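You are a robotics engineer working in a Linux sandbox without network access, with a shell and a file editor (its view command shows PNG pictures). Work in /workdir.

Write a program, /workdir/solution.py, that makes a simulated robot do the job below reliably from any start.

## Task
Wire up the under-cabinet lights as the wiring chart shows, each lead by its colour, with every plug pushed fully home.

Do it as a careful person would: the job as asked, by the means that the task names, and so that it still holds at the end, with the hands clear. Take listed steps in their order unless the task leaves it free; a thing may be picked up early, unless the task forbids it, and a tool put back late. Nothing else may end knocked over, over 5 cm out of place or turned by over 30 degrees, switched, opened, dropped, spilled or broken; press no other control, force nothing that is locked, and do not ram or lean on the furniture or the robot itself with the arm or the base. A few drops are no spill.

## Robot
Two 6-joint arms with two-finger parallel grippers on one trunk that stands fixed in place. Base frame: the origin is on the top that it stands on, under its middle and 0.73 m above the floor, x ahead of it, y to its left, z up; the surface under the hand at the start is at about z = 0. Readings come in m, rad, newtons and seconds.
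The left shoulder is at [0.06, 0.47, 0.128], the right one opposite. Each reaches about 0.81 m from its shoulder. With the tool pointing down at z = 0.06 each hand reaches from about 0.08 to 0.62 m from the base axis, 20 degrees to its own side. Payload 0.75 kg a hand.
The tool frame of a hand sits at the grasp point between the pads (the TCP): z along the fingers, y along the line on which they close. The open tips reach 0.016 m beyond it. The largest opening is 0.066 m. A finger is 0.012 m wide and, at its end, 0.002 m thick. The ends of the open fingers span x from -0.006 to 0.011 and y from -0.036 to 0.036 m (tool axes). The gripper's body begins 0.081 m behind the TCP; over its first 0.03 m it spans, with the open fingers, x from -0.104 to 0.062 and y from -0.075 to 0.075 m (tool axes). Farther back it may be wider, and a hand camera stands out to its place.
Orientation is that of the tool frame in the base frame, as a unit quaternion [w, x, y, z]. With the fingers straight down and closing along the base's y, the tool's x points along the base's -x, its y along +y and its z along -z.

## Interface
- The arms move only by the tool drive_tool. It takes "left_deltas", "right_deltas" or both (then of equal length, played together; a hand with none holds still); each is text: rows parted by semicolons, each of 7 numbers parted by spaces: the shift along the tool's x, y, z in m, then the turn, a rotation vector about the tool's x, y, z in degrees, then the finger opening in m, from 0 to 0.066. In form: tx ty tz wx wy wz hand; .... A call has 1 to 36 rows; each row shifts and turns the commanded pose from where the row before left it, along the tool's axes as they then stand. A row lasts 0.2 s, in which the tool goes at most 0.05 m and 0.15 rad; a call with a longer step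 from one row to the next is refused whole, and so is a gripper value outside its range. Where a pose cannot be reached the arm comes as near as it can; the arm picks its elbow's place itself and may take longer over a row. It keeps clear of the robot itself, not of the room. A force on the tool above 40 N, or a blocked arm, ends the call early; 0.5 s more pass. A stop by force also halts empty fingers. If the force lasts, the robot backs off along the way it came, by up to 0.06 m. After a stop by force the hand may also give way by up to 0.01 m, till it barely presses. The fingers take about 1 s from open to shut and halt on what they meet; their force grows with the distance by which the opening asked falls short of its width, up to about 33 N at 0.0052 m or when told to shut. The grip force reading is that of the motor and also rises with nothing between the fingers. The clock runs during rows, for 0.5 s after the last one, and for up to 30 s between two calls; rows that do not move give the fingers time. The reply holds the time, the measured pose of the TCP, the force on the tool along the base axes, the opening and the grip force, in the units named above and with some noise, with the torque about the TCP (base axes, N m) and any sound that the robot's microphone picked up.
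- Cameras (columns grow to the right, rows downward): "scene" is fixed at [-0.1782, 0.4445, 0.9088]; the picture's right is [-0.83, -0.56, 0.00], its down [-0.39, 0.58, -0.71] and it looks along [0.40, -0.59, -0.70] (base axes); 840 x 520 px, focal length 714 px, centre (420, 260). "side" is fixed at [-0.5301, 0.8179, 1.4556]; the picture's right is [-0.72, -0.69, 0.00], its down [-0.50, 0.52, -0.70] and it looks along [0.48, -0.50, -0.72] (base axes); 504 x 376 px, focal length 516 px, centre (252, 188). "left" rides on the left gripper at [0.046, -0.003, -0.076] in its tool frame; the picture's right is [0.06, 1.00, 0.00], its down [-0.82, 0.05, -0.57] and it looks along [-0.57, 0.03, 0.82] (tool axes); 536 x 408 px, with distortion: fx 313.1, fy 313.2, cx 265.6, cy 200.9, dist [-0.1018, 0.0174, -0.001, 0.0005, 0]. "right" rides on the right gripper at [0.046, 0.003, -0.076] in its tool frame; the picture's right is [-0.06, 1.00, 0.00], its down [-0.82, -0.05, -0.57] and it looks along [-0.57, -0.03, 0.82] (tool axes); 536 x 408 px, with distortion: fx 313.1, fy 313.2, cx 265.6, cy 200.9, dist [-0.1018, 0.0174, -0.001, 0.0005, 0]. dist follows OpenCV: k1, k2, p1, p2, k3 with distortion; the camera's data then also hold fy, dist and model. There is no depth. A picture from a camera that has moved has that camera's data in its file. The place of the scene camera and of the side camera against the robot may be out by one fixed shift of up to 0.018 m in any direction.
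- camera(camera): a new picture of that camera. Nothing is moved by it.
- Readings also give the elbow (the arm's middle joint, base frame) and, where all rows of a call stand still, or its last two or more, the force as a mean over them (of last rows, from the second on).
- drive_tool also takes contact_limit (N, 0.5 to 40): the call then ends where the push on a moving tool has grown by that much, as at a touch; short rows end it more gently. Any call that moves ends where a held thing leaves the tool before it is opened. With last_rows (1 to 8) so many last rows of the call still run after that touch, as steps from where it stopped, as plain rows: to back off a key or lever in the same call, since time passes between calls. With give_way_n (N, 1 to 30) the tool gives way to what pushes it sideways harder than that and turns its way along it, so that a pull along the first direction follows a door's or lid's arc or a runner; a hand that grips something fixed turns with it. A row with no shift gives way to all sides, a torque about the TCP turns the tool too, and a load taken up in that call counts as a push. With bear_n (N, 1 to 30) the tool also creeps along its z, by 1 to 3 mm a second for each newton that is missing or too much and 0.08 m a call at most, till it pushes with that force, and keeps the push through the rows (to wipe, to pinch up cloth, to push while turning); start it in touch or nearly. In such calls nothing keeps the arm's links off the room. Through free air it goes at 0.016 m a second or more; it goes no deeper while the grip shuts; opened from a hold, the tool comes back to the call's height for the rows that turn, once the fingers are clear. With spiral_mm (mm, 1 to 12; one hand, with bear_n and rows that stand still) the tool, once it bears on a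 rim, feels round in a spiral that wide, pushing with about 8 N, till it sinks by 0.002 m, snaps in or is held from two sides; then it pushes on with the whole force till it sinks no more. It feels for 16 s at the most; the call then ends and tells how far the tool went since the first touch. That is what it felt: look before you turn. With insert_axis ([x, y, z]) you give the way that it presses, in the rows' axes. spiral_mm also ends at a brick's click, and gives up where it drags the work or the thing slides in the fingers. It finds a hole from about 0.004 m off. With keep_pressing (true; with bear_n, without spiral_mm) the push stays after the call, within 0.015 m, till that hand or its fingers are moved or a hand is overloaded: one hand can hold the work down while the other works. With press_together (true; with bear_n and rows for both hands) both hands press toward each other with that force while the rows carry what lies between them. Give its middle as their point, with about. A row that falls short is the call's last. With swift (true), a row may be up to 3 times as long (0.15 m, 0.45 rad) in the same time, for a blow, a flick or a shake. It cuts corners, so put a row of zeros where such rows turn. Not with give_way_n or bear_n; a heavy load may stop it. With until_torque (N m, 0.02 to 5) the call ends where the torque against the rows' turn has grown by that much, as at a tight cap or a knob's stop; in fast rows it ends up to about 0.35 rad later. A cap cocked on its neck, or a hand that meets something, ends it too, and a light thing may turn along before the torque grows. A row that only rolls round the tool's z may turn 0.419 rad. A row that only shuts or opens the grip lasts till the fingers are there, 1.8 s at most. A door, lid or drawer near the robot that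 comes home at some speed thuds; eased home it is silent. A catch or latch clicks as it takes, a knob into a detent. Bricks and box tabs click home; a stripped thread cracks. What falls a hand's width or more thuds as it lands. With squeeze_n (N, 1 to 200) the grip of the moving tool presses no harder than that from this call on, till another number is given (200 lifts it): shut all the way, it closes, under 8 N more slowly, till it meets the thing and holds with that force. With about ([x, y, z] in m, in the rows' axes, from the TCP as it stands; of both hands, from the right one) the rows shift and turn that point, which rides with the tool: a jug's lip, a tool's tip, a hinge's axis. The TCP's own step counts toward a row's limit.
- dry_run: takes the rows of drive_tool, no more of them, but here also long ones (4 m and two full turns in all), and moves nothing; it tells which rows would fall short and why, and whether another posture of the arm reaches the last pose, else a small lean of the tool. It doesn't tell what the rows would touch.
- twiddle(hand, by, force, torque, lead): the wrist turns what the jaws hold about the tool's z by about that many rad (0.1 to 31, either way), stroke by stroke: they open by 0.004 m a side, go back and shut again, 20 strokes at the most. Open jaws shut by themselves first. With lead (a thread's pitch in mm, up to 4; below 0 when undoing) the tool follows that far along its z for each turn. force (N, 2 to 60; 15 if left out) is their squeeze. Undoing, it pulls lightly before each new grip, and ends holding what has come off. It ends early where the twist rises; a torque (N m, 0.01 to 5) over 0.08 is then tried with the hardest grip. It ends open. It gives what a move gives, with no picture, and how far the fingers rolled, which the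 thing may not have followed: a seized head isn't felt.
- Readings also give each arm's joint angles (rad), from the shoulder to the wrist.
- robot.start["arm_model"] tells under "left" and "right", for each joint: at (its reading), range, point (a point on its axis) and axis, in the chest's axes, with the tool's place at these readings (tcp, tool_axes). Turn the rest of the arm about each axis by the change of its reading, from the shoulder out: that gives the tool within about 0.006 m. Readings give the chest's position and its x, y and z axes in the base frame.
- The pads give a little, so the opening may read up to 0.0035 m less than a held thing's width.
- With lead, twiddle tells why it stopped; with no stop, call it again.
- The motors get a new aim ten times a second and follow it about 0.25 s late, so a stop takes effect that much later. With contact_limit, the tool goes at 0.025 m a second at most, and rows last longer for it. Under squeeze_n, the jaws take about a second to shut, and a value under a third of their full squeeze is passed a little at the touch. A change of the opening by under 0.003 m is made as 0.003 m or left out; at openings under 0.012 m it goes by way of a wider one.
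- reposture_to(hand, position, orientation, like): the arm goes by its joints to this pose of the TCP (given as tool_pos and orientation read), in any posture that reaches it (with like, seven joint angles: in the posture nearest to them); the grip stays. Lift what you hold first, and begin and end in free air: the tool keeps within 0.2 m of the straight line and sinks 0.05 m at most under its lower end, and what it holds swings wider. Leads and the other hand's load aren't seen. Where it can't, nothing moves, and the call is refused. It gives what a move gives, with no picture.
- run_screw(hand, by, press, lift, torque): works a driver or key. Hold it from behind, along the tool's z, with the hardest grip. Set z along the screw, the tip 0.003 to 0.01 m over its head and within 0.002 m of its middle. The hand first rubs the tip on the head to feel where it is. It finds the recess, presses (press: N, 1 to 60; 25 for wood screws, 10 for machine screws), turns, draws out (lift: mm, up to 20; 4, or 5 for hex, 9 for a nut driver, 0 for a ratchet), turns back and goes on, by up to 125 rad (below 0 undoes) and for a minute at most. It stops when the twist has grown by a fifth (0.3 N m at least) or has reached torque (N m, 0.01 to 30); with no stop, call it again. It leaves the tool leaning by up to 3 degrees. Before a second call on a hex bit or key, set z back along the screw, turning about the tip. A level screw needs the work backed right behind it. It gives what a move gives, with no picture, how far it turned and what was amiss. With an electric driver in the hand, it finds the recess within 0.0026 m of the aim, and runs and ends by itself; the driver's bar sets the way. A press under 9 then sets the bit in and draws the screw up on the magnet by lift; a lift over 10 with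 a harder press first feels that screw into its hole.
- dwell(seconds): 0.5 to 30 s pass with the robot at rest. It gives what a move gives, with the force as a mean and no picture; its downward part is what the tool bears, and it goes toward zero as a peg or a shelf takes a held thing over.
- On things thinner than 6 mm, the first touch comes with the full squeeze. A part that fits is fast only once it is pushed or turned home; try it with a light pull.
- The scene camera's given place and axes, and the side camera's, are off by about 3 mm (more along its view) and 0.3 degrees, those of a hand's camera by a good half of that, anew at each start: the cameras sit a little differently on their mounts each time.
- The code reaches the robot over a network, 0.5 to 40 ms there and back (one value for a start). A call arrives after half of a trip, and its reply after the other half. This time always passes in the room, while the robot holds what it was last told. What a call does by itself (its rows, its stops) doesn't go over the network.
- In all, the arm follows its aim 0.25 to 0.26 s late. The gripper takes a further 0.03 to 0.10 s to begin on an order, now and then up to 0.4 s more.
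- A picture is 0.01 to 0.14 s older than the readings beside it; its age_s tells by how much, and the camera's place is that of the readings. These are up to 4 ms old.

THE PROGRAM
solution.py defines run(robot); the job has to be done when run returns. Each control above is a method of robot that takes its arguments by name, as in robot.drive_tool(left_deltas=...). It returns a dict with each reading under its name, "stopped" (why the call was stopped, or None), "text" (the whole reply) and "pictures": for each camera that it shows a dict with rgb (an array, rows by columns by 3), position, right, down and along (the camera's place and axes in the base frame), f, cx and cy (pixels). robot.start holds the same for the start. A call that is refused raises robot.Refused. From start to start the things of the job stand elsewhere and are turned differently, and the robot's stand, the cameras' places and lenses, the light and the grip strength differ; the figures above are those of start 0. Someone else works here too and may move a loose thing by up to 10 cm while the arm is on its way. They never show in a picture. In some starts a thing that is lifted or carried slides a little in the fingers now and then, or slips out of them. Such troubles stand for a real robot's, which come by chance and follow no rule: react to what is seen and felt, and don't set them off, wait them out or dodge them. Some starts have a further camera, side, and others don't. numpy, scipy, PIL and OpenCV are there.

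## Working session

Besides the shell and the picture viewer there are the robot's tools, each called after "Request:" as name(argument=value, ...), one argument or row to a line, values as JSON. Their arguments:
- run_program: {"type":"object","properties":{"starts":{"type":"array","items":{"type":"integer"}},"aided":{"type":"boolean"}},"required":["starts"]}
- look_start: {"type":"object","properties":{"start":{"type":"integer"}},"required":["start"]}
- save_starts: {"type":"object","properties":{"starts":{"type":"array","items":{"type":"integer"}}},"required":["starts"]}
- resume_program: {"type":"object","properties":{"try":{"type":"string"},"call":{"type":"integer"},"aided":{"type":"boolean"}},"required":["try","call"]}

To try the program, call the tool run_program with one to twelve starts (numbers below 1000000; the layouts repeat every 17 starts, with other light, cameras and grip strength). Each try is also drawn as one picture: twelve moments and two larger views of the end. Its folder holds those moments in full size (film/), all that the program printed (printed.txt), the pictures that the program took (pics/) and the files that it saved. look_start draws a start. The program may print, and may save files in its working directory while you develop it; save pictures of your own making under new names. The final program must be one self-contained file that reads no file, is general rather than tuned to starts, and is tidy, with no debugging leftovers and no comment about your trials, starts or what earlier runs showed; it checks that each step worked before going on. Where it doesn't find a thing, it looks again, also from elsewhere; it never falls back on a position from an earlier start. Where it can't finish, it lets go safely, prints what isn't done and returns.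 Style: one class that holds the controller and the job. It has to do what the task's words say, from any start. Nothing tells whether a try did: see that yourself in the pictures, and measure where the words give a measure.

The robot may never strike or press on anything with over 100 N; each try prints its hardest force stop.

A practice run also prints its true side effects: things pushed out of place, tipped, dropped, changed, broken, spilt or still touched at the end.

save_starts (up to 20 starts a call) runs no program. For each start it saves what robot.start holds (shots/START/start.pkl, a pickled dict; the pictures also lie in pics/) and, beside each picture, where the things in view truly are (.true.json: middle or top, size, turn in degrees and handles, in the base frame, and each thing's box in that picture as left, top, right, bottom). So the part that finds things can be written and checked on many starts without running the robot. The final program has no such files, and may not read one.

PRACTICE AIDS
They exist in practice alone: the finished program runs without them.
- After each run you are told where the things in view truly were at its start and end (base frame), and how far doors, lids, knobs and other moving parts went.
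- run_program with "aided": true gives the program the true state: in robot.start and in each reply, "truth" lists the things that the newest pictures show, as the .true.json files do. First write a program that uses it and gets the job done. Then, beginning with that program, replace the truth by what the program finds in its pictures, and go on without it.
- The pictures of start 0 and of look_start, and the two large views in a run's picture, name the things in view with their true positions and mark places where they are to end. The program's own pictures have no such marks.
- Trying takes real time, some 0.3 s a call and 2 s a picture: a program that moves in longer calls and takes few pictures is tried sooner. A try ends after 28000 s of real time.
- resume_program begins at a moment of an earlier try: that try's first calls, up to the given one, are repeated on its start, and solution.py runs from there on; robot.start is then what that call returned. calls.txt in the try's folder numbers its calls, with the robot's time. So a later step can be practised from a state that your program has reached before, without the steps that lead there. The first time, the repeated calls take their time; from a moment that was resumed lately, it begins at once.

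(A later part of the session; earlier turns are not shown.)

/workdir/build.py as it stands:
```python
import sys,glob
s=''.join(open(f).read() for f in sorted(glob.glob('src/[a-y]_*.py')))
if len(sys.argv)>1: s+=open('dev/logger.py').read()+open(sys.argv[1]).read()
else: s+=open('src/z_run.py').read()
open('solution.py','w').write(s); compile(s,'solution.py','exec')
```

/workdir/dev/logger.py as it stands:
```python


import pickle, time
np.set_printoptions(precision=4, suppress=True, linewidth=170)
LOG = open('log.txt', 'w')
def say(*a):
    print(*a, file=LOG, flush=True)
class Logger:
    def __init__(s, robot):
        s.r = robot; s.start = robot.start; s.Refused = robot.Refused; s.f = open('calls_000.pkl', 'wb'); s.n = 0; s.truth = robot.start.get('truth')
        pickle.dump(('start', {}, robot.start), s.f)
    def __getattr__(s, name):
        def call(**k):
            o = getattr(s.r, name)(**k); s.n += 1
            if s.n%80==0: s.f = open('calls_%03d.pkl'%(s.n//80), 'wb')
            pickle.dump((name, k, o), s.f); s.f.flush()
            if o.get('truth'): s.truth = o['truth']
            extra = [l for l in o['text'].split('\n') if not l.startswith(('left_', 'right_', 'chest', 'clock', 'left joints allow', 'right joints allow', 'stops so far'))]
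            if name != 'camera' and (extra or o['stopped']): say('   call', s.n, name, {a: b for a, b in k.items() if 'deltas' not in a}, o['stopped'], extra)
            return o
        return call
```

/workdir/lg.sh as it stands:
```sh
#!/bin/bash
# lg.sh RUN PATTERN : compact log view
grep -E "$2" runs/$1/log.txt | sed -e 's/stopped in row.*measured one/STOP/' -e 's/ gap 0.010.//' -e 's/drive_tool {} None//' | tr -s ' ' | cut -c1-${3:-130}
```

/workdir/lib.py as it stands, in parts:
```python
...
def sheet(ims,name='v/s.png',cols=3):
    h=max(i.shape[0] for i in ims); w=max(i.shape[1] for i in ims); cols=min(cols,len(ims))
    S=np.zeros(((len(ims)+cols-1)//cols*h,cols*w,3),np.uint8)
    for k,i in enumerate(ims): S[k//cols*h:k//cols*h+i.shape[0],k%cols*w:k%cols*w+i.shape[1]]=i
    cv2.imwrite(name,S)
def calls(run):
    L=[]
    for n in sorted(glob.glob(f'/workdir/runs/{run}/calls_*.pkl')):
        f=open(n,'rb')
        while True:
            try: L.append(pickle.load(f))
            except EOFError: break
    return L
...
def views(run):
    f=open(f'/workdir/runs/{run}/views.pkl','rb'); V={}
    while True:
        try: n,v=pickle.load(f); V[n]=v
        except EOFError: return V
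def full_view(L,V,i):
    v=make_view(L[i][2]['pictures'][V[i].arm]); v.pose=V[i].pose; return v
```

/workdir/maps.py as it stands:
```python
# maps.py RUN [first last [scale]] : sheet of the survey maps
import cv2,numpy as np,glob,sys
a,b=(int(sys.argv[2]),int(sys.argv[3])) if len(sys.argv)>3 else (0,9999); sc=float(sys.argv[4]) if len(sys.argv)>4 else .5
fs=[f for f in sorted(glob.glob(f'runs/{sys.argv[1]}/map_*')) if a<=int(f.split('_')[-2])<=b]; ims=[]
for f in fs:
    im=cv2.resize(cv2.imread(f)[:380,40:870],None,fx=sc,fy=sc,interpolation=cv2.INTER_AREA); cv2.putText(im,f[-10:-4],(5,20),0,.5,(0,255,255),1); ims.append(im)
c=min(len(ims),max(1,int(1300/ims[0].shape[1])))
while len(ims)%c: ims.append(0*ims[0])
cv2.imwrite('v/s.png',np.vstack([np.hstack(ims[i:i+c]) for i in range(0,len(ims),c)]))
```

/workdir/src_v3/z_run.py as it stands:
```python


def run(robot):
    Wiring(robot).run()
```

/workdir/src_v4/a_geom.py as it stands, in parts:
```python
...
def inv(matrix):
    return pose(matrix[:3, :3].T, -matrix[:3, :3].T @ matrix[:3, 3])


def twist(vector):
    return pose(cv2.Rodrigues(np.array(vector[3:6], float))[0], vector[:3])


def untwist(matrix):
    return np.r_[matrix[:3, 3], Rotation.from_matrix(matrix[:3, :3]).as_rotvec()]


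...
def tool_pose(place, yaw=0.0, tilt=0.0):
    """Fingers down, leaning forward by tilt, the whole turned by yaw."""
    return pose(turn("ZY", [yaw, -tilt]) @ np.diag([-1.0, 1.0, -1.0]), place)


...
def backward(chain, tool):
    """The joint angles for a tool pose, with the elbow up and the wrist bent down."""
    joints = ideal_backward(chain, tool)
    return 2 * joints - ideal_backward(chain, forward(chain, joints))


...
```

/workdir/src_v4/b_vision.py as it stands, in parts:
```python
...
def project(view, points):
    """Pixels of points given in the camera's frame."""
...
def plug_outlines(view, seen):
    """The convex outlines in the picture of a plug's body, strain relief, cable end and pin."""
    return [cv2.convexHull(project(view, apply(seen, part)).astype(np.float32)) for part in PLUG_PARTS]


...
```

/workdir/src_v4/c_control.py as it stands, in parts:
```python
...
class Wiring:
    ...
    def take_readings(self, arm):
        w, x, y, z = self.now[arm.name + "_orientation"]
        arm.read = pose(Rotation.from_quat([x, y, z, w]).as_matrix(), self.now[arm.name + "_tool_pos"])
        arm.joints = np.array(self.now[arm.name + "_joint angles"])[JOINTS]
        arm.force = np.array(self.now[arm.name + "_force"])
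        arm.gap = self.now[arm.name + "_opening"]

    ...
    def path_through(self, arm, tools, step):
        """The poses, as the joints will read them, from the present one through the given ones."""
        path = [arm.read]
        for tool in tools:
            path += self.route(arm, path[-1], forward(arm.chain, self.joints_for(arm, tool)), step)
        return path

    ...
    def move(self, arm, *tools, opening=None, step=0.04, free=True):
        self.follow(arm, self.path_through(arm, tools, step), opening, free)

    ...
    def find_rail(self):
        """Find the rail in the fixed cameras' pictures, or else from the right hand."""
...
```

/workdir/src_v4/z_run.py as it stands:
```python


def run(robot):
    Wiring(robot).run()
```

```bash
cd /workdir && ./lg.sh 010_start115 "SURVEY|CHOOSE|PLAN|lying|TROUBLE" 175 | awk '$1>=75 && $1<=140'; echo; ./lg.sh 010_start104 "SURVEY|CHOOSE|PLAN|lying|TROUBLE" 175 | awk '$1>=265 && $1<=430'; echo; for n in 103 104 106 111 112 117; do ./lg.sh 010_start$n "PUSHED.*False" | tr '\n' ';'; echo; done
```

```text
77 SURVEY bla(-139,118,-12)0.85 bla(-174,62,-21)0.82 blu(-212,6,-3)0.88 blu(-219,51,-12)0.87 red(-45,-264,30)0.87 red(-18,-309,27)0.85 whi(-65,324,21)0.80 whi(-46,274,18)0.73 
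77 CHOOSE red (-45,-264,30) splitter A
102 SURVEY bla(-216,89,-21)0.82 bla(-208,159,-15)0.81 blu(-212,6,-3)0.89 blu(-219,51,-12)0.87 red(-44,-263,30)0.87 red(-19,-309,30)0.85 whi(-65,324,21)0.78 whi(-47,274,18)0.74
102 CHOOSE red (-44,-263,30) splitter A
104 PLAN red (-44,-263,30) right tilt 10 [-0.4 0.0 12.2] cost 0.6 crowd 0.0 0/0 0/0 0/0 0/0 0/0
106 lying (-43,-268,30) z 5.3 [-1.2 -4.6 -1.2] [-0.6 1.3 -0.5] sh 1.00 sup 154 | [-0.8 -4.6 -1.8] [1.1 0.8 -0.2] sh 1.00 sup 154
106 PLAN red (-43,-268,30) right tilt 10 [-0.4 0.0 12.2] cost 0.6 crowd 0.0 0/0 0/0 0/0 0/0 0/0
108 TROUBLE in measure_lying the red plug is not under the hand
114 SURVEY bla(-216,89,-21)0.83 bla(-208,159,-15)0.81 blu(-212,6,-3)0.88 blu(-219,51,-12)0.88 red(-45,-264,30)0.88 red(-19,-309,30)0.85 whi(-64,324,21)0.79 whi(-45,274,18)0.74
114 CHOOSE red (-45,-264,30) splitter A
116 PLAN red (-44,-263,30) right tilt 10 [-0.4 0.0 12.2] cost 0.6 crowd 0.0 0/0 0/0 0/0 0/0 0/0
118 TROUBLE in way_to_draw the red lead cannot be pulled clear
124 SURVEY bla(-216,89,-21)0.82 bla(-208,159,-15)0.81 blu(-212,6,-3)0.88 blu(-219,51,-12)0.87 red(-44,-263,30)0.87 red(-18,-309,27)0.85 whi(-65,324,21)0.80 whi(-47,274,18)0.74
124 CHOOSE red (-44,-263,30) splitter A
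126 PLAN red (-44,-263,30) right tilt 10 [-0.4 0.0 12.2] cost 0.6 crowd 0.0 0/0 0/0 0/0 0/0 0/0
128 lying (-44,-263,30) z 5.2 [0.9 0.0 -1.5] [-0.0 1.2 -0.3] sh 1.00 sup 154 | [1.1 -0.0 -1.7] [-0.4 1.1 -0.3] sh 1.00 sup 154
128 PLAN red (-44,-263,30) right tilt 10 [-0.4 0.0 12.2] cost 0.6 crowd 0.0 0/0 0/0 0/0 0/0 0/0
130 lying (-44,-262,30) z 5.2 [-0.0 0.4 -0.2] [-0.3 0.0 -0.2] sh 1.00 sup 154
132 lying (-44,-262,29) z 5.2 [0.5 -0.2 -0.4] [0.0 -0.3 -0.1] sh 1.00 sup 154

286 SURVEY bla(-70,86,6)0.84 bla(-74,138,6)0.84 blu(-215,-47,-3)0.78 blu(-192,-36,-12)0.76 whi(-193,213,-12)0.78 whi(-183,263,-15)0.77
286 CHOOSE blue (-192,-36,-12) splitter B
288 PLAN blue (-192,-36,-12) right tilt 25 [0.3 0.0 16.6] cost 1.3 crowd 1.0 40/1 53/3 27/0 67/6 14/0
290 lying (-190,-36,-12) z 5.7 [2.1 0.4 -0.3] [1.4 1.1 0.1] sh 1.00 sup 145 | [2.3 0.3 -0.5] [0.0 1.0 -0.1] sh 1.00 sup 145
290 PLAN blue (-190,-36,-12) right tilt 25 [0.3 0.0 16.6] cost 1.3 crowd 1.0 40/1 53/3 27/0 67/6 14/0
292 lying (-190,-36,-12) z 6.1 [-0.2 -0.1 0.4] [-1.2 -0.0 -0.2] sh 1.00 sup 147
294 TROUBLE in pick the fingers hold more than the plug
322 SURVEY bla(-69,85,6)0.84 bla(-74,138,6)0.84 blu(-194,-13,-12)0.91 blu(-273,-147,-54)0.89 whi(-193,213,-12)0.79 whi(-183,263,-15)0.76
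322 CHOOSE blue (-273,-147,-54) sink light
326 PLAN blue (-273,-147,-54) none 11/1 11/3 11/0 8/5 10/0
332 TROUBLE in way_to_draw the blue lead cannot be pulled clear
352 SURVEY bla(-70,86,6)0.85 bla(-74,138,6)0.85 blu(-194,-13,-12)0.91 blu(-273,-148,-57)0.89 whi(-193,213,-12)0.78 whi(-183,263,-15)0.74
352 CHOOSE blue (-194,-13,-12) splitter B
354 PLAN blue (-194,-13,-12) right tilt 25 [-4.0 0.0 13.1] cost 0.0 crowd 0.0 0/0 0/0 0/0 0/0 0/0
360 TROUBLE in way_to_draw the blue lead cannot be pulled clear
380 SURVEY bla(-74,138,6)0.84 bla(-69,85,6)0.83 blu(-194,-13,-12)0.91 blu(-273,-147,-54)0.88 whi(-193,213,-12)0.79 whi(-182,263,-15)0.76
380 CHOOSE blue (-273,-147,-54) sink light
384 PLAN blue (-273,-147,-54) none 11/1 10/3 11/0 6/4 10/0
390 TROUBLE in way_to_draw the blue lead cannot be pulled clear
410 SURVEY bla(-70,85,6)0.86 bla(-74,138,6)0.85 blu(-194,-13,-12)0.90 blu(-273,-148,-57)0.89 whi(-194,214,-9)0.78 whi(-183,264,-12)0.68
410 CHOOSE black (-74,138,6) supply out
412 PLAN black (-74,137,6) right tilt 30 [-5.3 0.0 13.1] cost 2.1 crowd 0.0 0/0 0/0 0/0 0/0 0/0
414 lying (-73,137,5) z 6.0 [1.0 0.1 -0.0] [0.1 1.4 -1.0] sh 1.00 sup 144 | [1.0 0.1 0.0] [0.1 1.5 -1.0] sh 1.00 sup 144
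414 PLAN black (-73,137,5) right tilt 30 [-5.3 0.0 13.1] cost 2.2 crowd 0.0 0/0 0/0 0/0 0/0 0/0
416 lying (-73,137,5) z 6.1 [0.3 -0.0 0.1] [-0.2 0.1 0.1] sh 1.00 sup 142

557 PUSHED supply out False;579 PUSHED supply out False;
437 PUSHED supply out False;483 PUSHED supply out False;
427 PUSHED supply out False;
193 PUSHED range light False;205 PUSHED range light False;468 PUSHED supply out False;
408 PUSHED supply out False;
409 PUSHED supply out False;441 PUSHED supply out False;469 PUSHED supply out False;499 PUSHED supply out False;553 PUSHED supply out False;
```

```bash
cd /workdir && python3 maps.py 010_start104 40 430 .5
```

```text
(no output)
```

View /workdir/v/s.png

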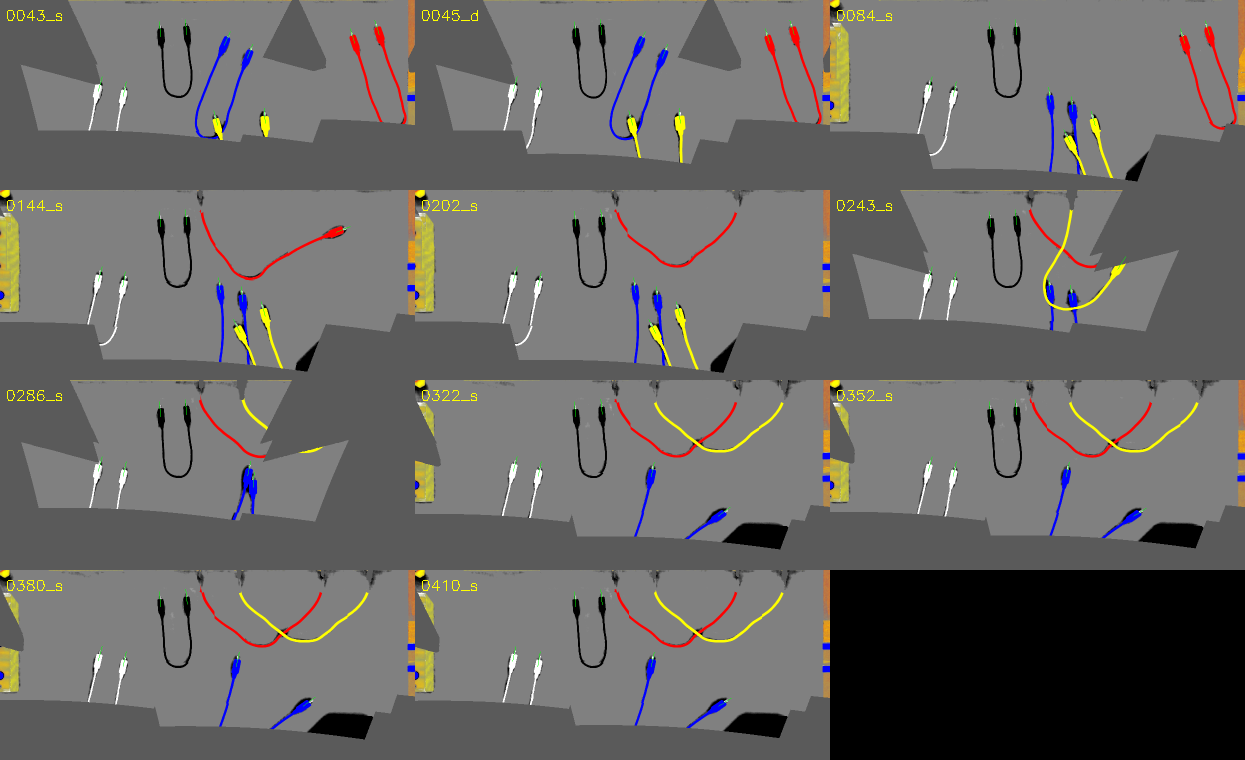

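```bash
cd /workdir && ./lg.sh 010_start117 "PLAN|push|held|PUSHED|lying" 200 | awk '$1>=368 && $1<=441' | sed -e 's/look r . sh [0-9.]* sup [0-9]* sur [0-9.]* so . //' | cut -c1-150 | awk '$1<=380 || $1>=398' | head -48
```

```text
380 held [-1.8 0.0 0.6] [-0.1 0.1 0.0] sh 0.86 sup 28 tip [-23.3 -5.6 -8.3] ang [-1.3 0.2 -0.4]
398 held [-1.7 0.1 0.6] [-0.1 -0.1 0.1] sh 0.70 sup 24 | [0.4 -0.2 -1.2] [-0.6 -4.6 0.1] sh 0.74 sup 30 tip [-5.4 -5.6 -7.5] ang [-1.5 0.7 -0.4]
400 held [-1.7 0.0 0.5] [-0.1 -0.1 0.1] sh 0.70 sup 26 | [0.3 -0.1 -1.2] [-0.7 -4.5 0.2] sh 0.74 sup 30 tip [-5.2 -2.0 -4.2] ang [-0.2 0.2 0.4]
402 held [-1.7 0.0 0.5] [-0.1 -0.1 0.1] sh 0.70 sup 21 | [0.5 -0.2 -1.3] [-0.5 -4.7 0.1] sh 0.74 sup 28 tip [-5.8 -6.4 -9.5] ang [-1.5 0.7 -0.1]
404 held [-1.7 0.0 0.5] [-0.1 -0.1 0.1] sh 0.70 sup 22 | [0.4 -0.2 -1.2] [-0.4 -4.6 0.1] sh 0.77 sup 30 tip [-4.7 -5.4 -8.5] ang [-1.4 0.5 -0.2]
406 held [-0.2 -0.2 -0.9] [-0.1 -4.3 0.1] sh 0.77 sup 27 | [0.3 -0.2 -1.2] [-0.5 -4.7 0.1] sh 0.77 sup 28 tip [0.2 -7.4 -11.1] ang [-1.8 0.9 -0.3]
407 push tip [3.0 -11.7 -17.4] ang [-2.6 0.6 -0.5] cmd [14.6 1.0 21.1] F [ -8.1 -10.1 -4.8]
408 held [-0.8 -0.0 -0.8] [-0.1 -3.0 0.1] sh 0.65 sup 19 | [-0.2 0.7 -1.1] [-0.5 -3.2 2.0] sh 0.75 sup 22 tip [3.2 -12.0 -17.3] ang [-2.6 0.6 -0.6]
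409 push tip [3.1 -14.3 -18.0] ang [-3.1 0.4 -0.8] cmd [-9.9 9.9 1.9] F [ 6.7 11.9 8.5]
409 PUSHED supply out False
412 held [-1.6 -0.0 0.2] [-0.1 1.0 0.1] sh 0.68 sup 24 | [0.4 -0.1 -1.5] [-0.3 -3.4 0.3] sh 0.75 sup 30 tip [-23.2 -2.5 -9.4] ang [-1.5 0.4 0.1]
414 held [-1.5 -0.0 0.2] [-0.1 1.0 0.1] sh 0.72 sup 24 | [-0.7 -0.0 -0.2] [-0.4 0.7 0.2] sh 0.64 sup 27 tip [-10.6 -5.6 -2.2] ang [-0.7 0.1 -0.7]
416 held [-1.6 -0.1 0.3] [-0.1 1.1 -0.0] sh 0.78 sup 24 | [0.4 -0.1 -1.5] [-0.3 -3.4 0.2] sh 0.77 sup 29 tip [-10.4 -2.6 -6.0] ang [-1.1 0.2 0.3]
418 held [-1.5 0.0 0.2] [-0.1 0.9 0.1] sh 0.79 sup 24 tip [-9.6 -4.6 -9.9] ang [-0.8 1.5 -0.3]
420 held [-1.6 -0.0 0.2] [-0.1 1.1 0.1] sh 0.68 sup 24 | [-0.8 -0.0 -0.2] [-0.4 0.8 0.2] sh 0.64 sup 28 tip [-12.0 -2.9 -4.9] ang [-0.9 -0.0 0.0]
422 held [-1.6 -0.0 0.2] [-0.1 1.1 0.1] sh 0.83 sup 25 tip [-11.5 -6.5 -9.5] ang [-1.6 1.0 -0.4]
424 held [-1.6 -0.1 0.3] [-0.1 1.1 -0.0] sh 0.78 sup 25 | [0.3 -0.1 -1.4] [-0.2 -3.3 0.2] sh 0.70 sup 31 tip [-11.8 -3.4 -7.2] ang [-1.3 0.3 -0.1]
426 held [-1.5 -0.0 0.2] [-0.1 1.1 0.1] sh 0.68 sup 24 | [0.4 0.3 -1.5] [-0.7 -3.2 1.3] sh 0.63 sup 29 tip [-4.3 -3.0 -3.2] ang [-0.3 0.4 -0.1]
428 held [-1.6 -0.0 0.2] [-0.1 1.1 0.1] sh 0.68 sup 24 | [-0.9 -0.0 -0.1] [-0.4 0.8 0.2] sh 0.64 sup 27 tip [-6.6 -4.4 -5.8] ang [-1.5 0.3 -0.0]
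430 held [-1.6 -0.0 0.2] [-0.1 1.0 0.1] sh 0.68 sup 23 | [0.3 -0.1 -1.4] [-0.3 -3.2 0.2] sh 0.74 sup 28 tip [-4.2 -3.5 -7.8] ang [-0.7 0.5 0.1]
432 held [-1.6 -0.0 0.2] [-0.1 1.0 0.1] sh 0.68 sup 23 | [0.2 -0.1 -1.4] [-0.3 -3.2 0.0] sh 0.75 sup 28 tip [-5.1 -7.2 -11.0] ang [-1.5 0.6 -0.3]
434 held [-1.6 -0.0 0.2] [-0.1 1.0 0.1] sh 0.68 sup 23 | [0.3 -0.1 -1.4] [-0.1 -3.2 0.1] sh 0.74 sup 29 tip [-6.5 -7.4 -9.9] ang [-1.9 0.8 -0.2]
436 held [-1.6 -0.0 0.2] [-0.1 1.1 0.1] sh 0.68 sup 24 | [0.2 -0.1 -1.4] [-0.2 -3.2 0.1] sh 0.78 sup 29 tip [-7.1 -6.2 -10.7] ang [-1.7 0.8 -0.0]
438 held [-1.2 0.1 -0.0] [-0.1 0.9 0.1] sh 0.65 sup 23 | [0.3 -0.1 -1.4] [-0.2 -3.3 0.3] sh 0.59 sup 27 tip [0.7 -9.5 -9.9] ang [-2.1 0.9 -0.4]
439 push tip [3.3 -12.0 -17.5] ang [-2.2 1.3 -0.4] cmd [16.3 -0.1 19.9] F [-11.8 -17.4 -6. ]
440 held [-0.7 -0.2 -0.9] [-0.1 -2.1 -0.0] sh 0.73 sup 19 | [-0.0 0.6 -1.4] [-0.3 -2.4 2.0] sh 0.81 sup 24 tip [2.9 -12.3 -17.5] ang [-2.4 1.2 -0.5]
441 push tip [3.4 -16.5 -18.8] ang [-3.2 1.5 -0.9] cmd [-9.0 10.1 1.3] F [-2.8 -6.6 4.6]
441 PUSHED supply out False
```

```bash
cd /workdir && ./lg.sh 010_start117 "PLAN|CHOOSE|SURVEY|haul|move" 150 | awk '$1>=350 && $1<=386' ; ./lg.sh 010_start117 "move|TROUBLE|PLAN|PRESS" 150 | awk '$1>=535 && $1<=580' | tail -16; python3 maps.py 010_start117 320 700 .5
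```

```text
350 move r to [-179.0 105.0 110.0] err [0.7 -1.2 -2.4] F [8.4 9. 0.9] gap 0.0656 sag [10.0 -3.2 -25.0 0.7 8.1 8.6]
351 PLAN black (-177,106,132) right tilt 30 [-11.3 0.0 13.1] cost 2.7 crowd 0.3 10/0 5/0 19/0 2/0 31/0
352 move r to [-154.4 80.9 58.1] err [0.9 1.0 0.3] F [2.6 0.1 4.5] gap 0.0397 sag [10.6 -6.7 -19.8 -0.3 3.7 12.7]
353 PLAN black (-177,108,131) right tilt 30 [-11.3 0.0 13.1] cost 2.7 crowd 0.3 10/0 5/0 19/0 2/0 31/0
354 move r to [-165.3 94.4 39.7] err [0.1 1.6 -0.2] F [2. 1. 3.4] gap 0.0237 sag [10.0 -10.5 -15.0 -1.8 0.4 11.3]
356 move r to [-170.5 100.1 21.3] err [-1.4 -0.8 0.2] F [1.1 0.4 3.6] gap 0.0237 sag [8.7 -7.7 -18.7 -0.7 1.9 11.8]
358 move r to [-163.4 89.4 53.2] err [1.7 -0.5 -1.7] F [-0.5 0.6 -6.3] sag [11.7 -12.0 -16.5 -2.3 1.0 12.9]
360 haul [-160.8 88.1 69.0] lag [14.8 -25.6 -19.6 -2.1 -0.7 16.7] F [ 0.9 1.5 -6.1]
361 haul [-156.7 100.4 69.9] lag [15.9 -20.8 -11.2 -0.2 -2.3 16.5] F [ 5.3 4.2 -2. ]
362 haul [-151.6 109.7 68.6] lag [18.2 5.9 -25.3 -0.8 -5.7 27.0] F [-4.8 -5.5 1.1]
363 haul [-145.0 120.7 67.5] lag [18.4 2.6 -23.9 -8.9 -2.3 21.1] F [-4.2 -4.8 1. ]
364 haul [-141.0 132.8 67.7] lag [12.1 -0.7 -20.3 -2.1 -2.6 12.9] F [-3.3 -4.3 1. ]
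365 haul [-136.8 142.0 68.8] lag [12.0 3.4 -24.5 -11.6 -1.6 21.8] F [-3.8 -4.8 0.7]
366 haul [-129.6 151.0 68.8] lag [14.2 3.1 -23.8 -8.6 -8.5 17.7] F [-5.4 -7. 1.4]
367 haul [-125.5 163.3 68.8] lag [10.7 3.4 -23.7 -9.4 -6.7 16.1] F [-5.2 -7.3 0.1]
368 haul [-119.7 172.7 67.7] lag [12.8 5.5 -30.3 -14.1 1.3 23.6] F [-3.5 -7.2 1.2]
369 haul [-112.8 182.2 68.2] lag [16.0 6.8 -34.2 -15.0 8.7 21.9] F [-4.2 -7. 0.8]
370 haul [-109.6 194.3 68.5] lag [8.7 5.5 -29.7 -7.4 11.1 12.4] F [-5.2 -7.8 0.4]
371 haul [-103.0 203.4 67.8] lag [13.6 5.7 -33.1 -17.8 10.6 25.4] F [-4.8 -8.9 -0.4]
372 haul [-99.3 214.6 67.5] lag [8.9 7.2 -34.0 -5.4 9.5 11.1] F [-4.9 -9.9 -0.6]
373 haul [-92.7 224.8 66.7] lag [9.2 3.7 -32.9 -3.9 8.8 11.6] F [-5.2 -9.7 -0.6]
374 haul [-86.8 234.4 67.5] lag [11.4 7.6 -37.0 -1.9 12.3 9.0] F [ -4. -10. 0.2]
375 haul [-83.6 244.8 65.6] lag [9.7 7.6 -41.4 -4.2 14.6 5.0] F [ -5.1 -11.5 -0.5]
376 haul [-78.4 254.7 64.7] lag [8.7 12.7 -48.6 -1.6 21.5 -1.3] F [ -4.2 -11.3 -0.5]
377 haul [-72.0 264.1 62.5] lag [10.9 9.1 -43.2 -5.7 19.3 1.3] F [ -6.5 -13.7 0.4]
378 haul [-67.7 273.3 62.6] lag [8.7 18.8 -63.4 -2.5 27.8 -2.9] F [ -6.3 -15. -0.3]
379 move r to [-53.4 276.8 38.2] err [-1.9 -5.4 -8.1] F [-4.6 -8.1 1.2] sag [5.3 1.9 -25.0 2.4 21.3 -7.4]
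381 move r to [-41.0 276.9 37.9] err [-2.3 -5.4 -9.8] F [ -7.8 -15.7 1.2] sag [6.0 -1.9 -25.0 -0.0 16.3 -4.2]
383 move r to [-41.4 276.9 38.2] err [-1.6 -3.5 -6.5] F [ 0.5 1.9 -3.7] sag [7.0 -5.5 -25.0 -4.0 11.0 -3.4]
385 move r to [-41.4 276.9 38.2] err [0.3 -1.9 -4.9] F [ 8.2 15.8 -2.8] sag [8.1 -4.3 -25.0 -2.6 19.5 -4.9]
555 move r to [-50.1 277.4 75.2] err [-3.3 -2.6 -5.0] F [ 8.3 19.3 -2.2] gap 0.0238 sag [6.6 -3.6 -25.0 -1.2 20.1 -3.6]
556 PRESS supply out
556 PLAN black (-17,277,0) left tilt 25 [-4.0 0.0 13.1] cost 1.3 crowd 0.0 0/0 0/0 0/0 0/0 0/0
557 move r to [-135.3 -187.7 300.9] err [-1.3 -4.8 5.0] F [ 0.5 0.4 -4.9] gap 0.0659 sag [15.6 -1.6 -16.5 -2.7 11.1 5.4]
558 move l to [-136.8 652.3 300.9] err [-0.8 -1.8 0.0] F [ 5.8 -1. 5. ] gap 0.0659 sag [-5.2 0.7 -0.6 1.2 -0.3 -5.0]
559 move l to [-80.0 320.0 220.0] err [2.1 1.6 -7.4] F [-5.4 8.9 -3.2] gap 0.0659 sag [-3.6 -5.8 -5.3 5.3 1.0 -2.7]
561 move l to [-80.0 220.0 220.0] err [-0.4 1.6 -2.9] F [-0.3 2.6 1.3] gap 0.0659 sag [-5.0 3.2 -14.3 9.8 10.0 -3.5]
563 move l to [-70.0 260.0 110.0] err [2.7 3.4 -9.1] F [ 5.8 -12.2 -0.9] gap 0.0659 sag [-1.3 -5.8 -9.2 9.2 1.1 -0.9]
565 move l to [-40.0 277.0 79.9] err [1.9 4.3 -8.4] F [-5.1 7.4 0.5] gap 0.0242 sag [1.7 -12.8 -13.7 13.7 1.9 -7.1]
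567 move l to [-29.5 277.0 57.2] err [2.7 -5.1 2.7] F [ 0.9 -1. 2.3] gap 0.0242 sag [2.5 -18.2 -4.7 9.0 1.0 -0.6]
568 move l to [-29.5 277.0 57.2] err [-0.7 -2.3 -0.7] F [ 7.6 -10.9 -3.2] gap 0.0242 sag [-0.2 -21.8 -0.2 10.8 -0.6 -1.6]
569 move l to [-29.5 277.0 57.2] err [-0.2 -0.7 -0.7] F [ 6.9 -12.1 -2.3] gap 0.0242 sag [-1.1 -22.7 -0.5 12.4 1.3 -3.1]
571 move l to [-29.5 277.0 57.2] err [-0.8 0.9 -0.5] F [ 6.3 -10.5 -3.4] gap 0.0242 sag [-1.8 -22.2 -2.3 13.8 -0.4 -3.9]
573 move l to [-21.0 277.0 39.1] err [-0.3 1.4 3.6] F [-5.6 7.4 1.3] gap 0.0242 sag [-1.0 -15.6 -6.8 12.6 -0.2 -3.8]
574 move l to [-21.0 277.0 39.1] err [0.0 -1.5 2.1] F [-5.4 9.8 0.3] gap 0.0242 sag [-2.2 -14.6 -5.1 14.1 -0.1 -4.4]
575 move l to [-21.0 277.0 39.1] err [0.4 1.6 -1.7] F [-2.6 3. 2. ] gap 0.0242 sag [0.2 -14.3 -8.1 10.6 2.1 -5.2]
```

View /workdir/v/s.png

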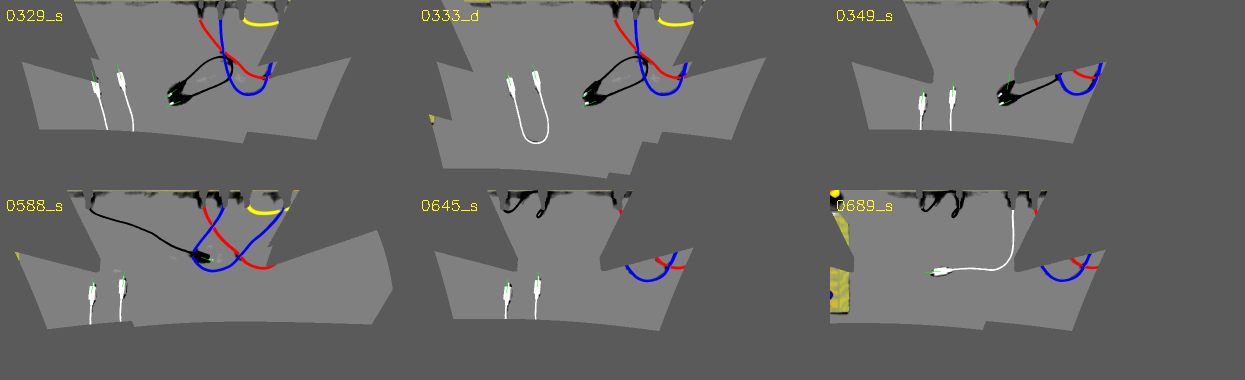

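```bash
cd /workdir && cat > t37.py <<'EOF'
from lib import *
# jumps of the held pose between looks; plugs that moved between the truth at start and first contact
for r in sorted(glob.glob('runs/%s*'%sys.argv[1])):
    n=r.split('/')[1]; V=views(n); last=None; out=[]
    for i,v in sorted(V.items()):
        if v.held and last and np.allclose(last.gripped,v.held.gripped):
            d=untwist(inv(last.pose)@v.held.pose)
            if np.abs(d[:3]).max()>.0015 or np.abs(d[3:]).max()>.07: out.append('%d%s(%.1f,%.1f,%.0f)'%(i,v.held.colour[:3],d[0]*1e3,d[2]*1e3,np.degrees(d[4])))
        last=v.held
    print(n,' '.join(out))
EOF
python3 t37.py 010
cat > dev/e3.py <<'EOF'

def run(robot):
    r=Logger(robot); w=Wiring(r); w.find_rail(); arm=w.working
    def lag(tag): print(tag, np.round(1e3*(backward(arm.chain,arm.command)-arm.joints)), np.round(1e3*(arm.command-arm.read)[:3,3],1), round(w.now['clock'],1))
    A=tool_pose((-0.19,0.03,0.18),0,-10); B=tool_pose((-0.07,0.25,0.11),0,30)
    def there():
        w.move(arm,A); w.move(arm,B); w.move(arm,B); lag('B'); w.move(arm,A); lag('A')
    there()
    arm.command=arm.command@twist([0.006,0,0.008,0.02,0.02,0]); there()
    q=Rotation.from_matrix(arm.command[:3,:3]).as_quat()
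    w.now=r.reposture_to(hand='right',position=arm.command[:3,3].tolist(),orientation=[q[3],*q[:3]],like=list(w.now['right_joint angles']))
    say(w.now['text']); w.take_readings(arm); lag('re'); there()
    for goal in (B, tool_pose((-0.30,-0.17,0.02),0,0)):
        rows=[]; c=arm.command
        for t in w.path_through(arm,[goal],0.1)[1:]:
            st=untwist(inv(c)@t); c=t; rows.append(" ".join("%.6f" % v for v in (*st[:3], *np.degrees(st[3:]), arm.opening)))
        o=r.dry_run(right_deltas=';'.join(rows)); print(sorted(o), o['stopped'], repr(o['text'][:400]))
EOF
python3 build.py dev/e3.py
```

```text
010_start102 231yel(0.6,-0.7,-4)
010_start103 536bla(0.4,0.8,-11) 560bla(-0.6,-3.1,11) 564bla(-0.0,4.8,-16) 566bla(-0.9,-5.0,16) 572bla(0.2,1.7,-7) 578bla(-0.3,-1.4,5) 582bla(-0.8,-0.5,4)
010_start104 275yel(0.1,0.1,-4) 428bla(0.2,1.3,-5) 436bla(0.1,-1.2,5) 442bla(0.7,1.4,-6) 446bla(-0.0,-3.2,10) 448bla(-0.5,3.8,-11) 454bla(-0.2,-2.4,8) 456bla(-0.1,1.5,-4) 464bla(0.2,-1.8,3) 470bla(-0.1,-1.9,6)
010_start106 222yel(0.1,-0.4,-5) 420bla(0.1,1.7,-6) 440bla(-0.1,-1.6,5)
010_start109 
010_start111 463bla(-0.4,2.1,-6) 465bla(0.7,1.0,-6) 467bla(-0.2,-3.9,12) 481bla(-0.2,-1.2,5)
010_start112 395bla(-1.5,5.3,-12) 399bla(1.2,-6.3,10)
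010_start113 342bla(0.1,1.8,-7) 344bla(0.0,-3.1,9) 348bla(-0.1,1.4,-4) 350bla(0.4,1.4,-6) 358bla(-0.3,-1.8,7) 360bla(-0.0,1.6,-5) 364bla(0.2,-1.5,4)
010_start114 452bla(-0.3,-1.8,6)
010_start115 
010_start116 383bla(-0.1,1.5,-5)
010_start117 
```

Request:
run_program(
  starts=[117],
  aided=true,
)

```text
start 117: the program ran to its end; ended at 34 s after 21 calls; force stops 0; side effects: none; picture: runs/011_start117/film.png
truly, at the start (base frame, m): black lead middle [0.318, -0.082, 0.003]; black plug middle [0.399, -0.08, 0.006], turned -108.0 degrees; black plug middle [0.384, -0.13, 0.006], turned -107.0 degrees; white lead middle [0.214, -0.01, 0.003]; white plug middle [0.281, 0.035, 0.006], turned -75.0 degrees; white plug middle [0.294, -0.015, 0.006], turned -75.0 degrees; red lead middle [0.321, -0.416, 0.003]; red plug middle [0.429, -0.441, 0.006], turned -119.0 degrees; red plug middle [0.408, -0.491, 0.006], turned -115.0 degrees; blue lead middle [0.325, -0.135, 0.003]; blue plug middle [0.428, -0.179, 0.006], turned -127.0 degrees; blue plug middle [0.397, -0.221, 0.006], turned -127.0 degrees; yellow lead middle [0.268, -0.399, 0.005]; yellow plug middle [0.353, -0.323, 0.006], turned -60.0 degrees; yellow plug middle [0.376, -0.373, 0.006], turned -63.0 degrees; hot water header middle [0.409, 0.527, 0.026], turned -90.0 degrees
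truly, at the end (base frame, m): black lead middle [0.318, -0.082, 0.003]; black plug middle [0.399, -0.08, 0.006], turned -108.0 degrees; black plug middle [0.384, -0.13, 0.006], turned -107.0 degrees; white lead middle [0.214, -0.01, 0.003]; white plug middle [0.281, 0.035, 0.006], turned -75.0 degrees; white plug middle [0.294, -0.015, 0.006], turned -75.0 degrees; red lead middle [0.321, -0.416, 0.003]; red plug middle [0.429, -0.441, 0.006], turned -119.0 degrees; red plug middle [0.408, -0.491, 0.006], turned -115.0 degrees; blue lead middle [0.325, -0.135, 0.003]; blue plug middle [0.428, -0.179, 0.006], turned -127.0 degrees; blue plug middle [0.397, -0.221, 0.006], turned -127.0 degrees; yellow lead middle [0.268, -0.399, 0.005]; yellow plug middle [0.353, -0.323, 0.006], turned -60.0 degrees; yellow plug middle [0.376, -0.373, 0.006], turned -63.0 degrees; hot water header middle [0.409, 0.527, 0.026], turned -90.0 degrees
B [ -4. -35.  23.   2. -19.   3.] [ 1.2 -1.6 12.7] 16.1
A [ -5. -14.   3.   3.   4.  -3.] [-0.9 -2.1  4.1] 18.8
B [ 14. -32.  49.  14. -14.  19.] [-12.   -0.2   0.9] 23.4
A [ 10. -14.  28.  11.   8.   7.] [-10.6  -3.3  -2.8] 26.1
re [  3. -12.  -2.   2.   7.   1.] [-1.8 -0.1  4.6] 26.9
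B [  0. -33. -13.  -7.  -4.   5.] [ 3.   2.8 24.6] 31.7
A [ -6. -25.  -2.   3.   6.  -3.] [-0.1 -2.5  8.7] 34.4
['every row is in reach', 'pictures', 'stopped', 'text', 'truth'] None 'every row is in reach'
['pictures', 'right hand would fall short', 'stopped', 'text', 'truth'] None "right hand would fall short: row 4 (row 4: the arm would meet the robot's body; short by 0.061 m and 0.035 rad; no clear posture reaches the last pose from here)"
```

```bash
cd /workdir && cat > t38.py <<'EOF'
from lib import *
ims=[]
for run,idx in (('010_start103',None),('010_start112',None),('010_start111',None)):
    L=calls(run); V=views(run); ii=[i for i,v in sorted(V.items()) if v.held and v.held.colour=='black']
    pick={'010_start103':[ii[0],536,560,564],'010_start112':[ii[0],393,395,399],'010_start111':[ii[0],461,465,467]}[run]
    for i in pick:
        v=full_view(L,V,i); seen=inv(V[i].mount)@V[i].held.pose; c=project(v,seen[:3,3]).astype(int)
        s=3; im=(255*(v.rgb[:,:,::-1]/255)**0.55).astype(np.uint8); im=cv2.resize(im,None,fx=s,fy=s,interpolation=cv2.INTER_CUBIC)
        for P,col in ((seen,(0,255,0)),(inv(V[i].mount)@V[i].held.gripped,(0,0,255))):
            for o in plug_outlines(v,P)[:2]+plug_outlines(v,P)[3:]: cv2.polylines(im,[((o+.5)*s).astype(np.int32)],True,col,1)
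        im=np.ascontiguousarray(im[(c[1]-55)*s:(c[1]+55)*s,(c[0]-50)*s:(c[0]+50)*s][::-1,::-1]); cv2.putText(im,str(i),(5,20),0,.6,(0,255,255),2); ims.append(im)
sheet(ims,cols=4)
EOF
python3 t38.py; ./lg.sh 010_start103 "held" 220 | awk '$1>=530 && $1<=568' | sed -e 's/look r . sh [0-9.]* sup [0-9]* sur [0-9.]* so . //' -e 's/ ang.*//'
```

```text
536 look l 1 sh 0.70 sup 16 sur 0.8 so 0 held [1.4 0.2 2.0] [-0.0 -3.5 -0.0] sh 0.68 sup 29 | [1.1 0.2 1.7] [-0.2 -7.0 -0.4] sh 0.81 sup 38 tip [-15.5 2.7 7.4]
538 look l 1 sh 0.50 sup 37 sur 0.3 so 1 held [0.3 0.1 2.3] [-0.0 -8.8 -0.4] sh 0.85 sup 44 tip [-11.2 -2.6 2.2]
540 look l 1 sh 0.46 sup 35 sur 0.3 so 1 held [0.2 0.1 2.5] [-0.0 -9.4 -0.3] sh 0.85 sup 43 tip [-9.2 -1.0 1.7]
542 look l 1 sh 0.58 sup 38 sur 0.3 so 1 held [0.5 0.1 1.9] [-0.1 -7.9 -0.3] sh 0.85 sup 42 tip [-3.5 -0.8 -1.7]
544 look l 1 sh 0.66 sup 37 sur 0.4 so 1 held [0.5 0.1 2.1] [-0.0 -8.6 -0.3] sh 0.85 sup 43 tip [-4.7 -1.9 -1.1]
546 look l 1 sh 0.71 sup 39 sur 0.3 so 1 held [0.5 0.1 2.2] [-0.1 -9.1 -0.3] sh 0.81 sup 40 tip [-2.6 1.8 -2.2]
548 look l 1 sh 0.59 sup 13 sur 0.2 so 0 held [0.8 0.1 3.0] [-0.0 -12.7 -0.3] sh 0.82 sup 44 tip [-1.2 -0.6 4.4]
550 look l 1 sh 0.70 sup 40 sur 0.4 so 1 held [0.4 0.1 2.2] [-0.0 -9.2 -0.3] sh 0.85 sup 43 tip [-3.1 -0.6 -1.5]
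552 look l 1 sh 0.56 sup 37 sur 0.4 so 1 held [0.3 0.1 2.6] [-0.1 -10.1 -0.3] sh 0.79 sup 41 tip [-2.6 -0.0 -2.1]
554 look l 1 sh 0.56 sup 14 sur 0.4 so 0 held [1.1 0.1 2.5] [-0.0 -11.4 -0.4] sh 0.79 sup 43 tip [2.7 -1.7 1.9]
556 look l 1 sh 0.53 sup 36 sur 0.4 so 1 held [0.4 0.1 3.2] [-0.1 -12.6 -0.3] sh 0.83 sup 44 tip [2.2 1.9 -4.4]
560 look l 1 sh 0.79 sup 37 sur 0.2 so 1 held [0.5 0.1 0.0] [-0.1 -1.3 -0.3] sh 0.88 sup 42 tip [-21.1 1.3 -8.0]
562 look l 1 sh 0.72 sup 42 sur 0.2 so 1 held [1.2 0.2 1.1] [-0.0 -0.3 0.1] sh 0.68 sup 28 | [0.9 0.1 0.6] [-0.1 -3.2 -0.3] sh 0.76 sup 37 tip [-9.4 -1.7 -0.7]
564 look l 1 sh 0.64 sup 17 sur 0.4 so 0 held [1.5 0.2 0.8] [-0.0 0.4 -0.0] sh 0.62 sup 25 | [0.3 0.1 4.8] [-0.3 -17.8 -0.4] sh 0.82 sup 44 tip [-1.8 1.7 13.5]
566 look l 1 sh 0.76 sup 39 sur 0.5 so 1 held [-0.4 0.1 4.9] [0.1 -17.7 -0.2] sh 0.71 sup 39 | [0.9 0.1 -0.2] [-0.3 -1.8 -0.4] sh 0.88 sup 46 tip [-6.0 -2.6 -10.1]
568 look l 1 sh 0.59 sup 39 sur 0.2 so 1 held [1.6 0.2 1.0] [-0.0 -0.6 -0.0] sh 0.73 sup 30 | [1.2 0.1 0.6] [0.0 -3.8 -0.2] sh 0.84 sup 40 tip [-3.0 0.4 -2.7]
```

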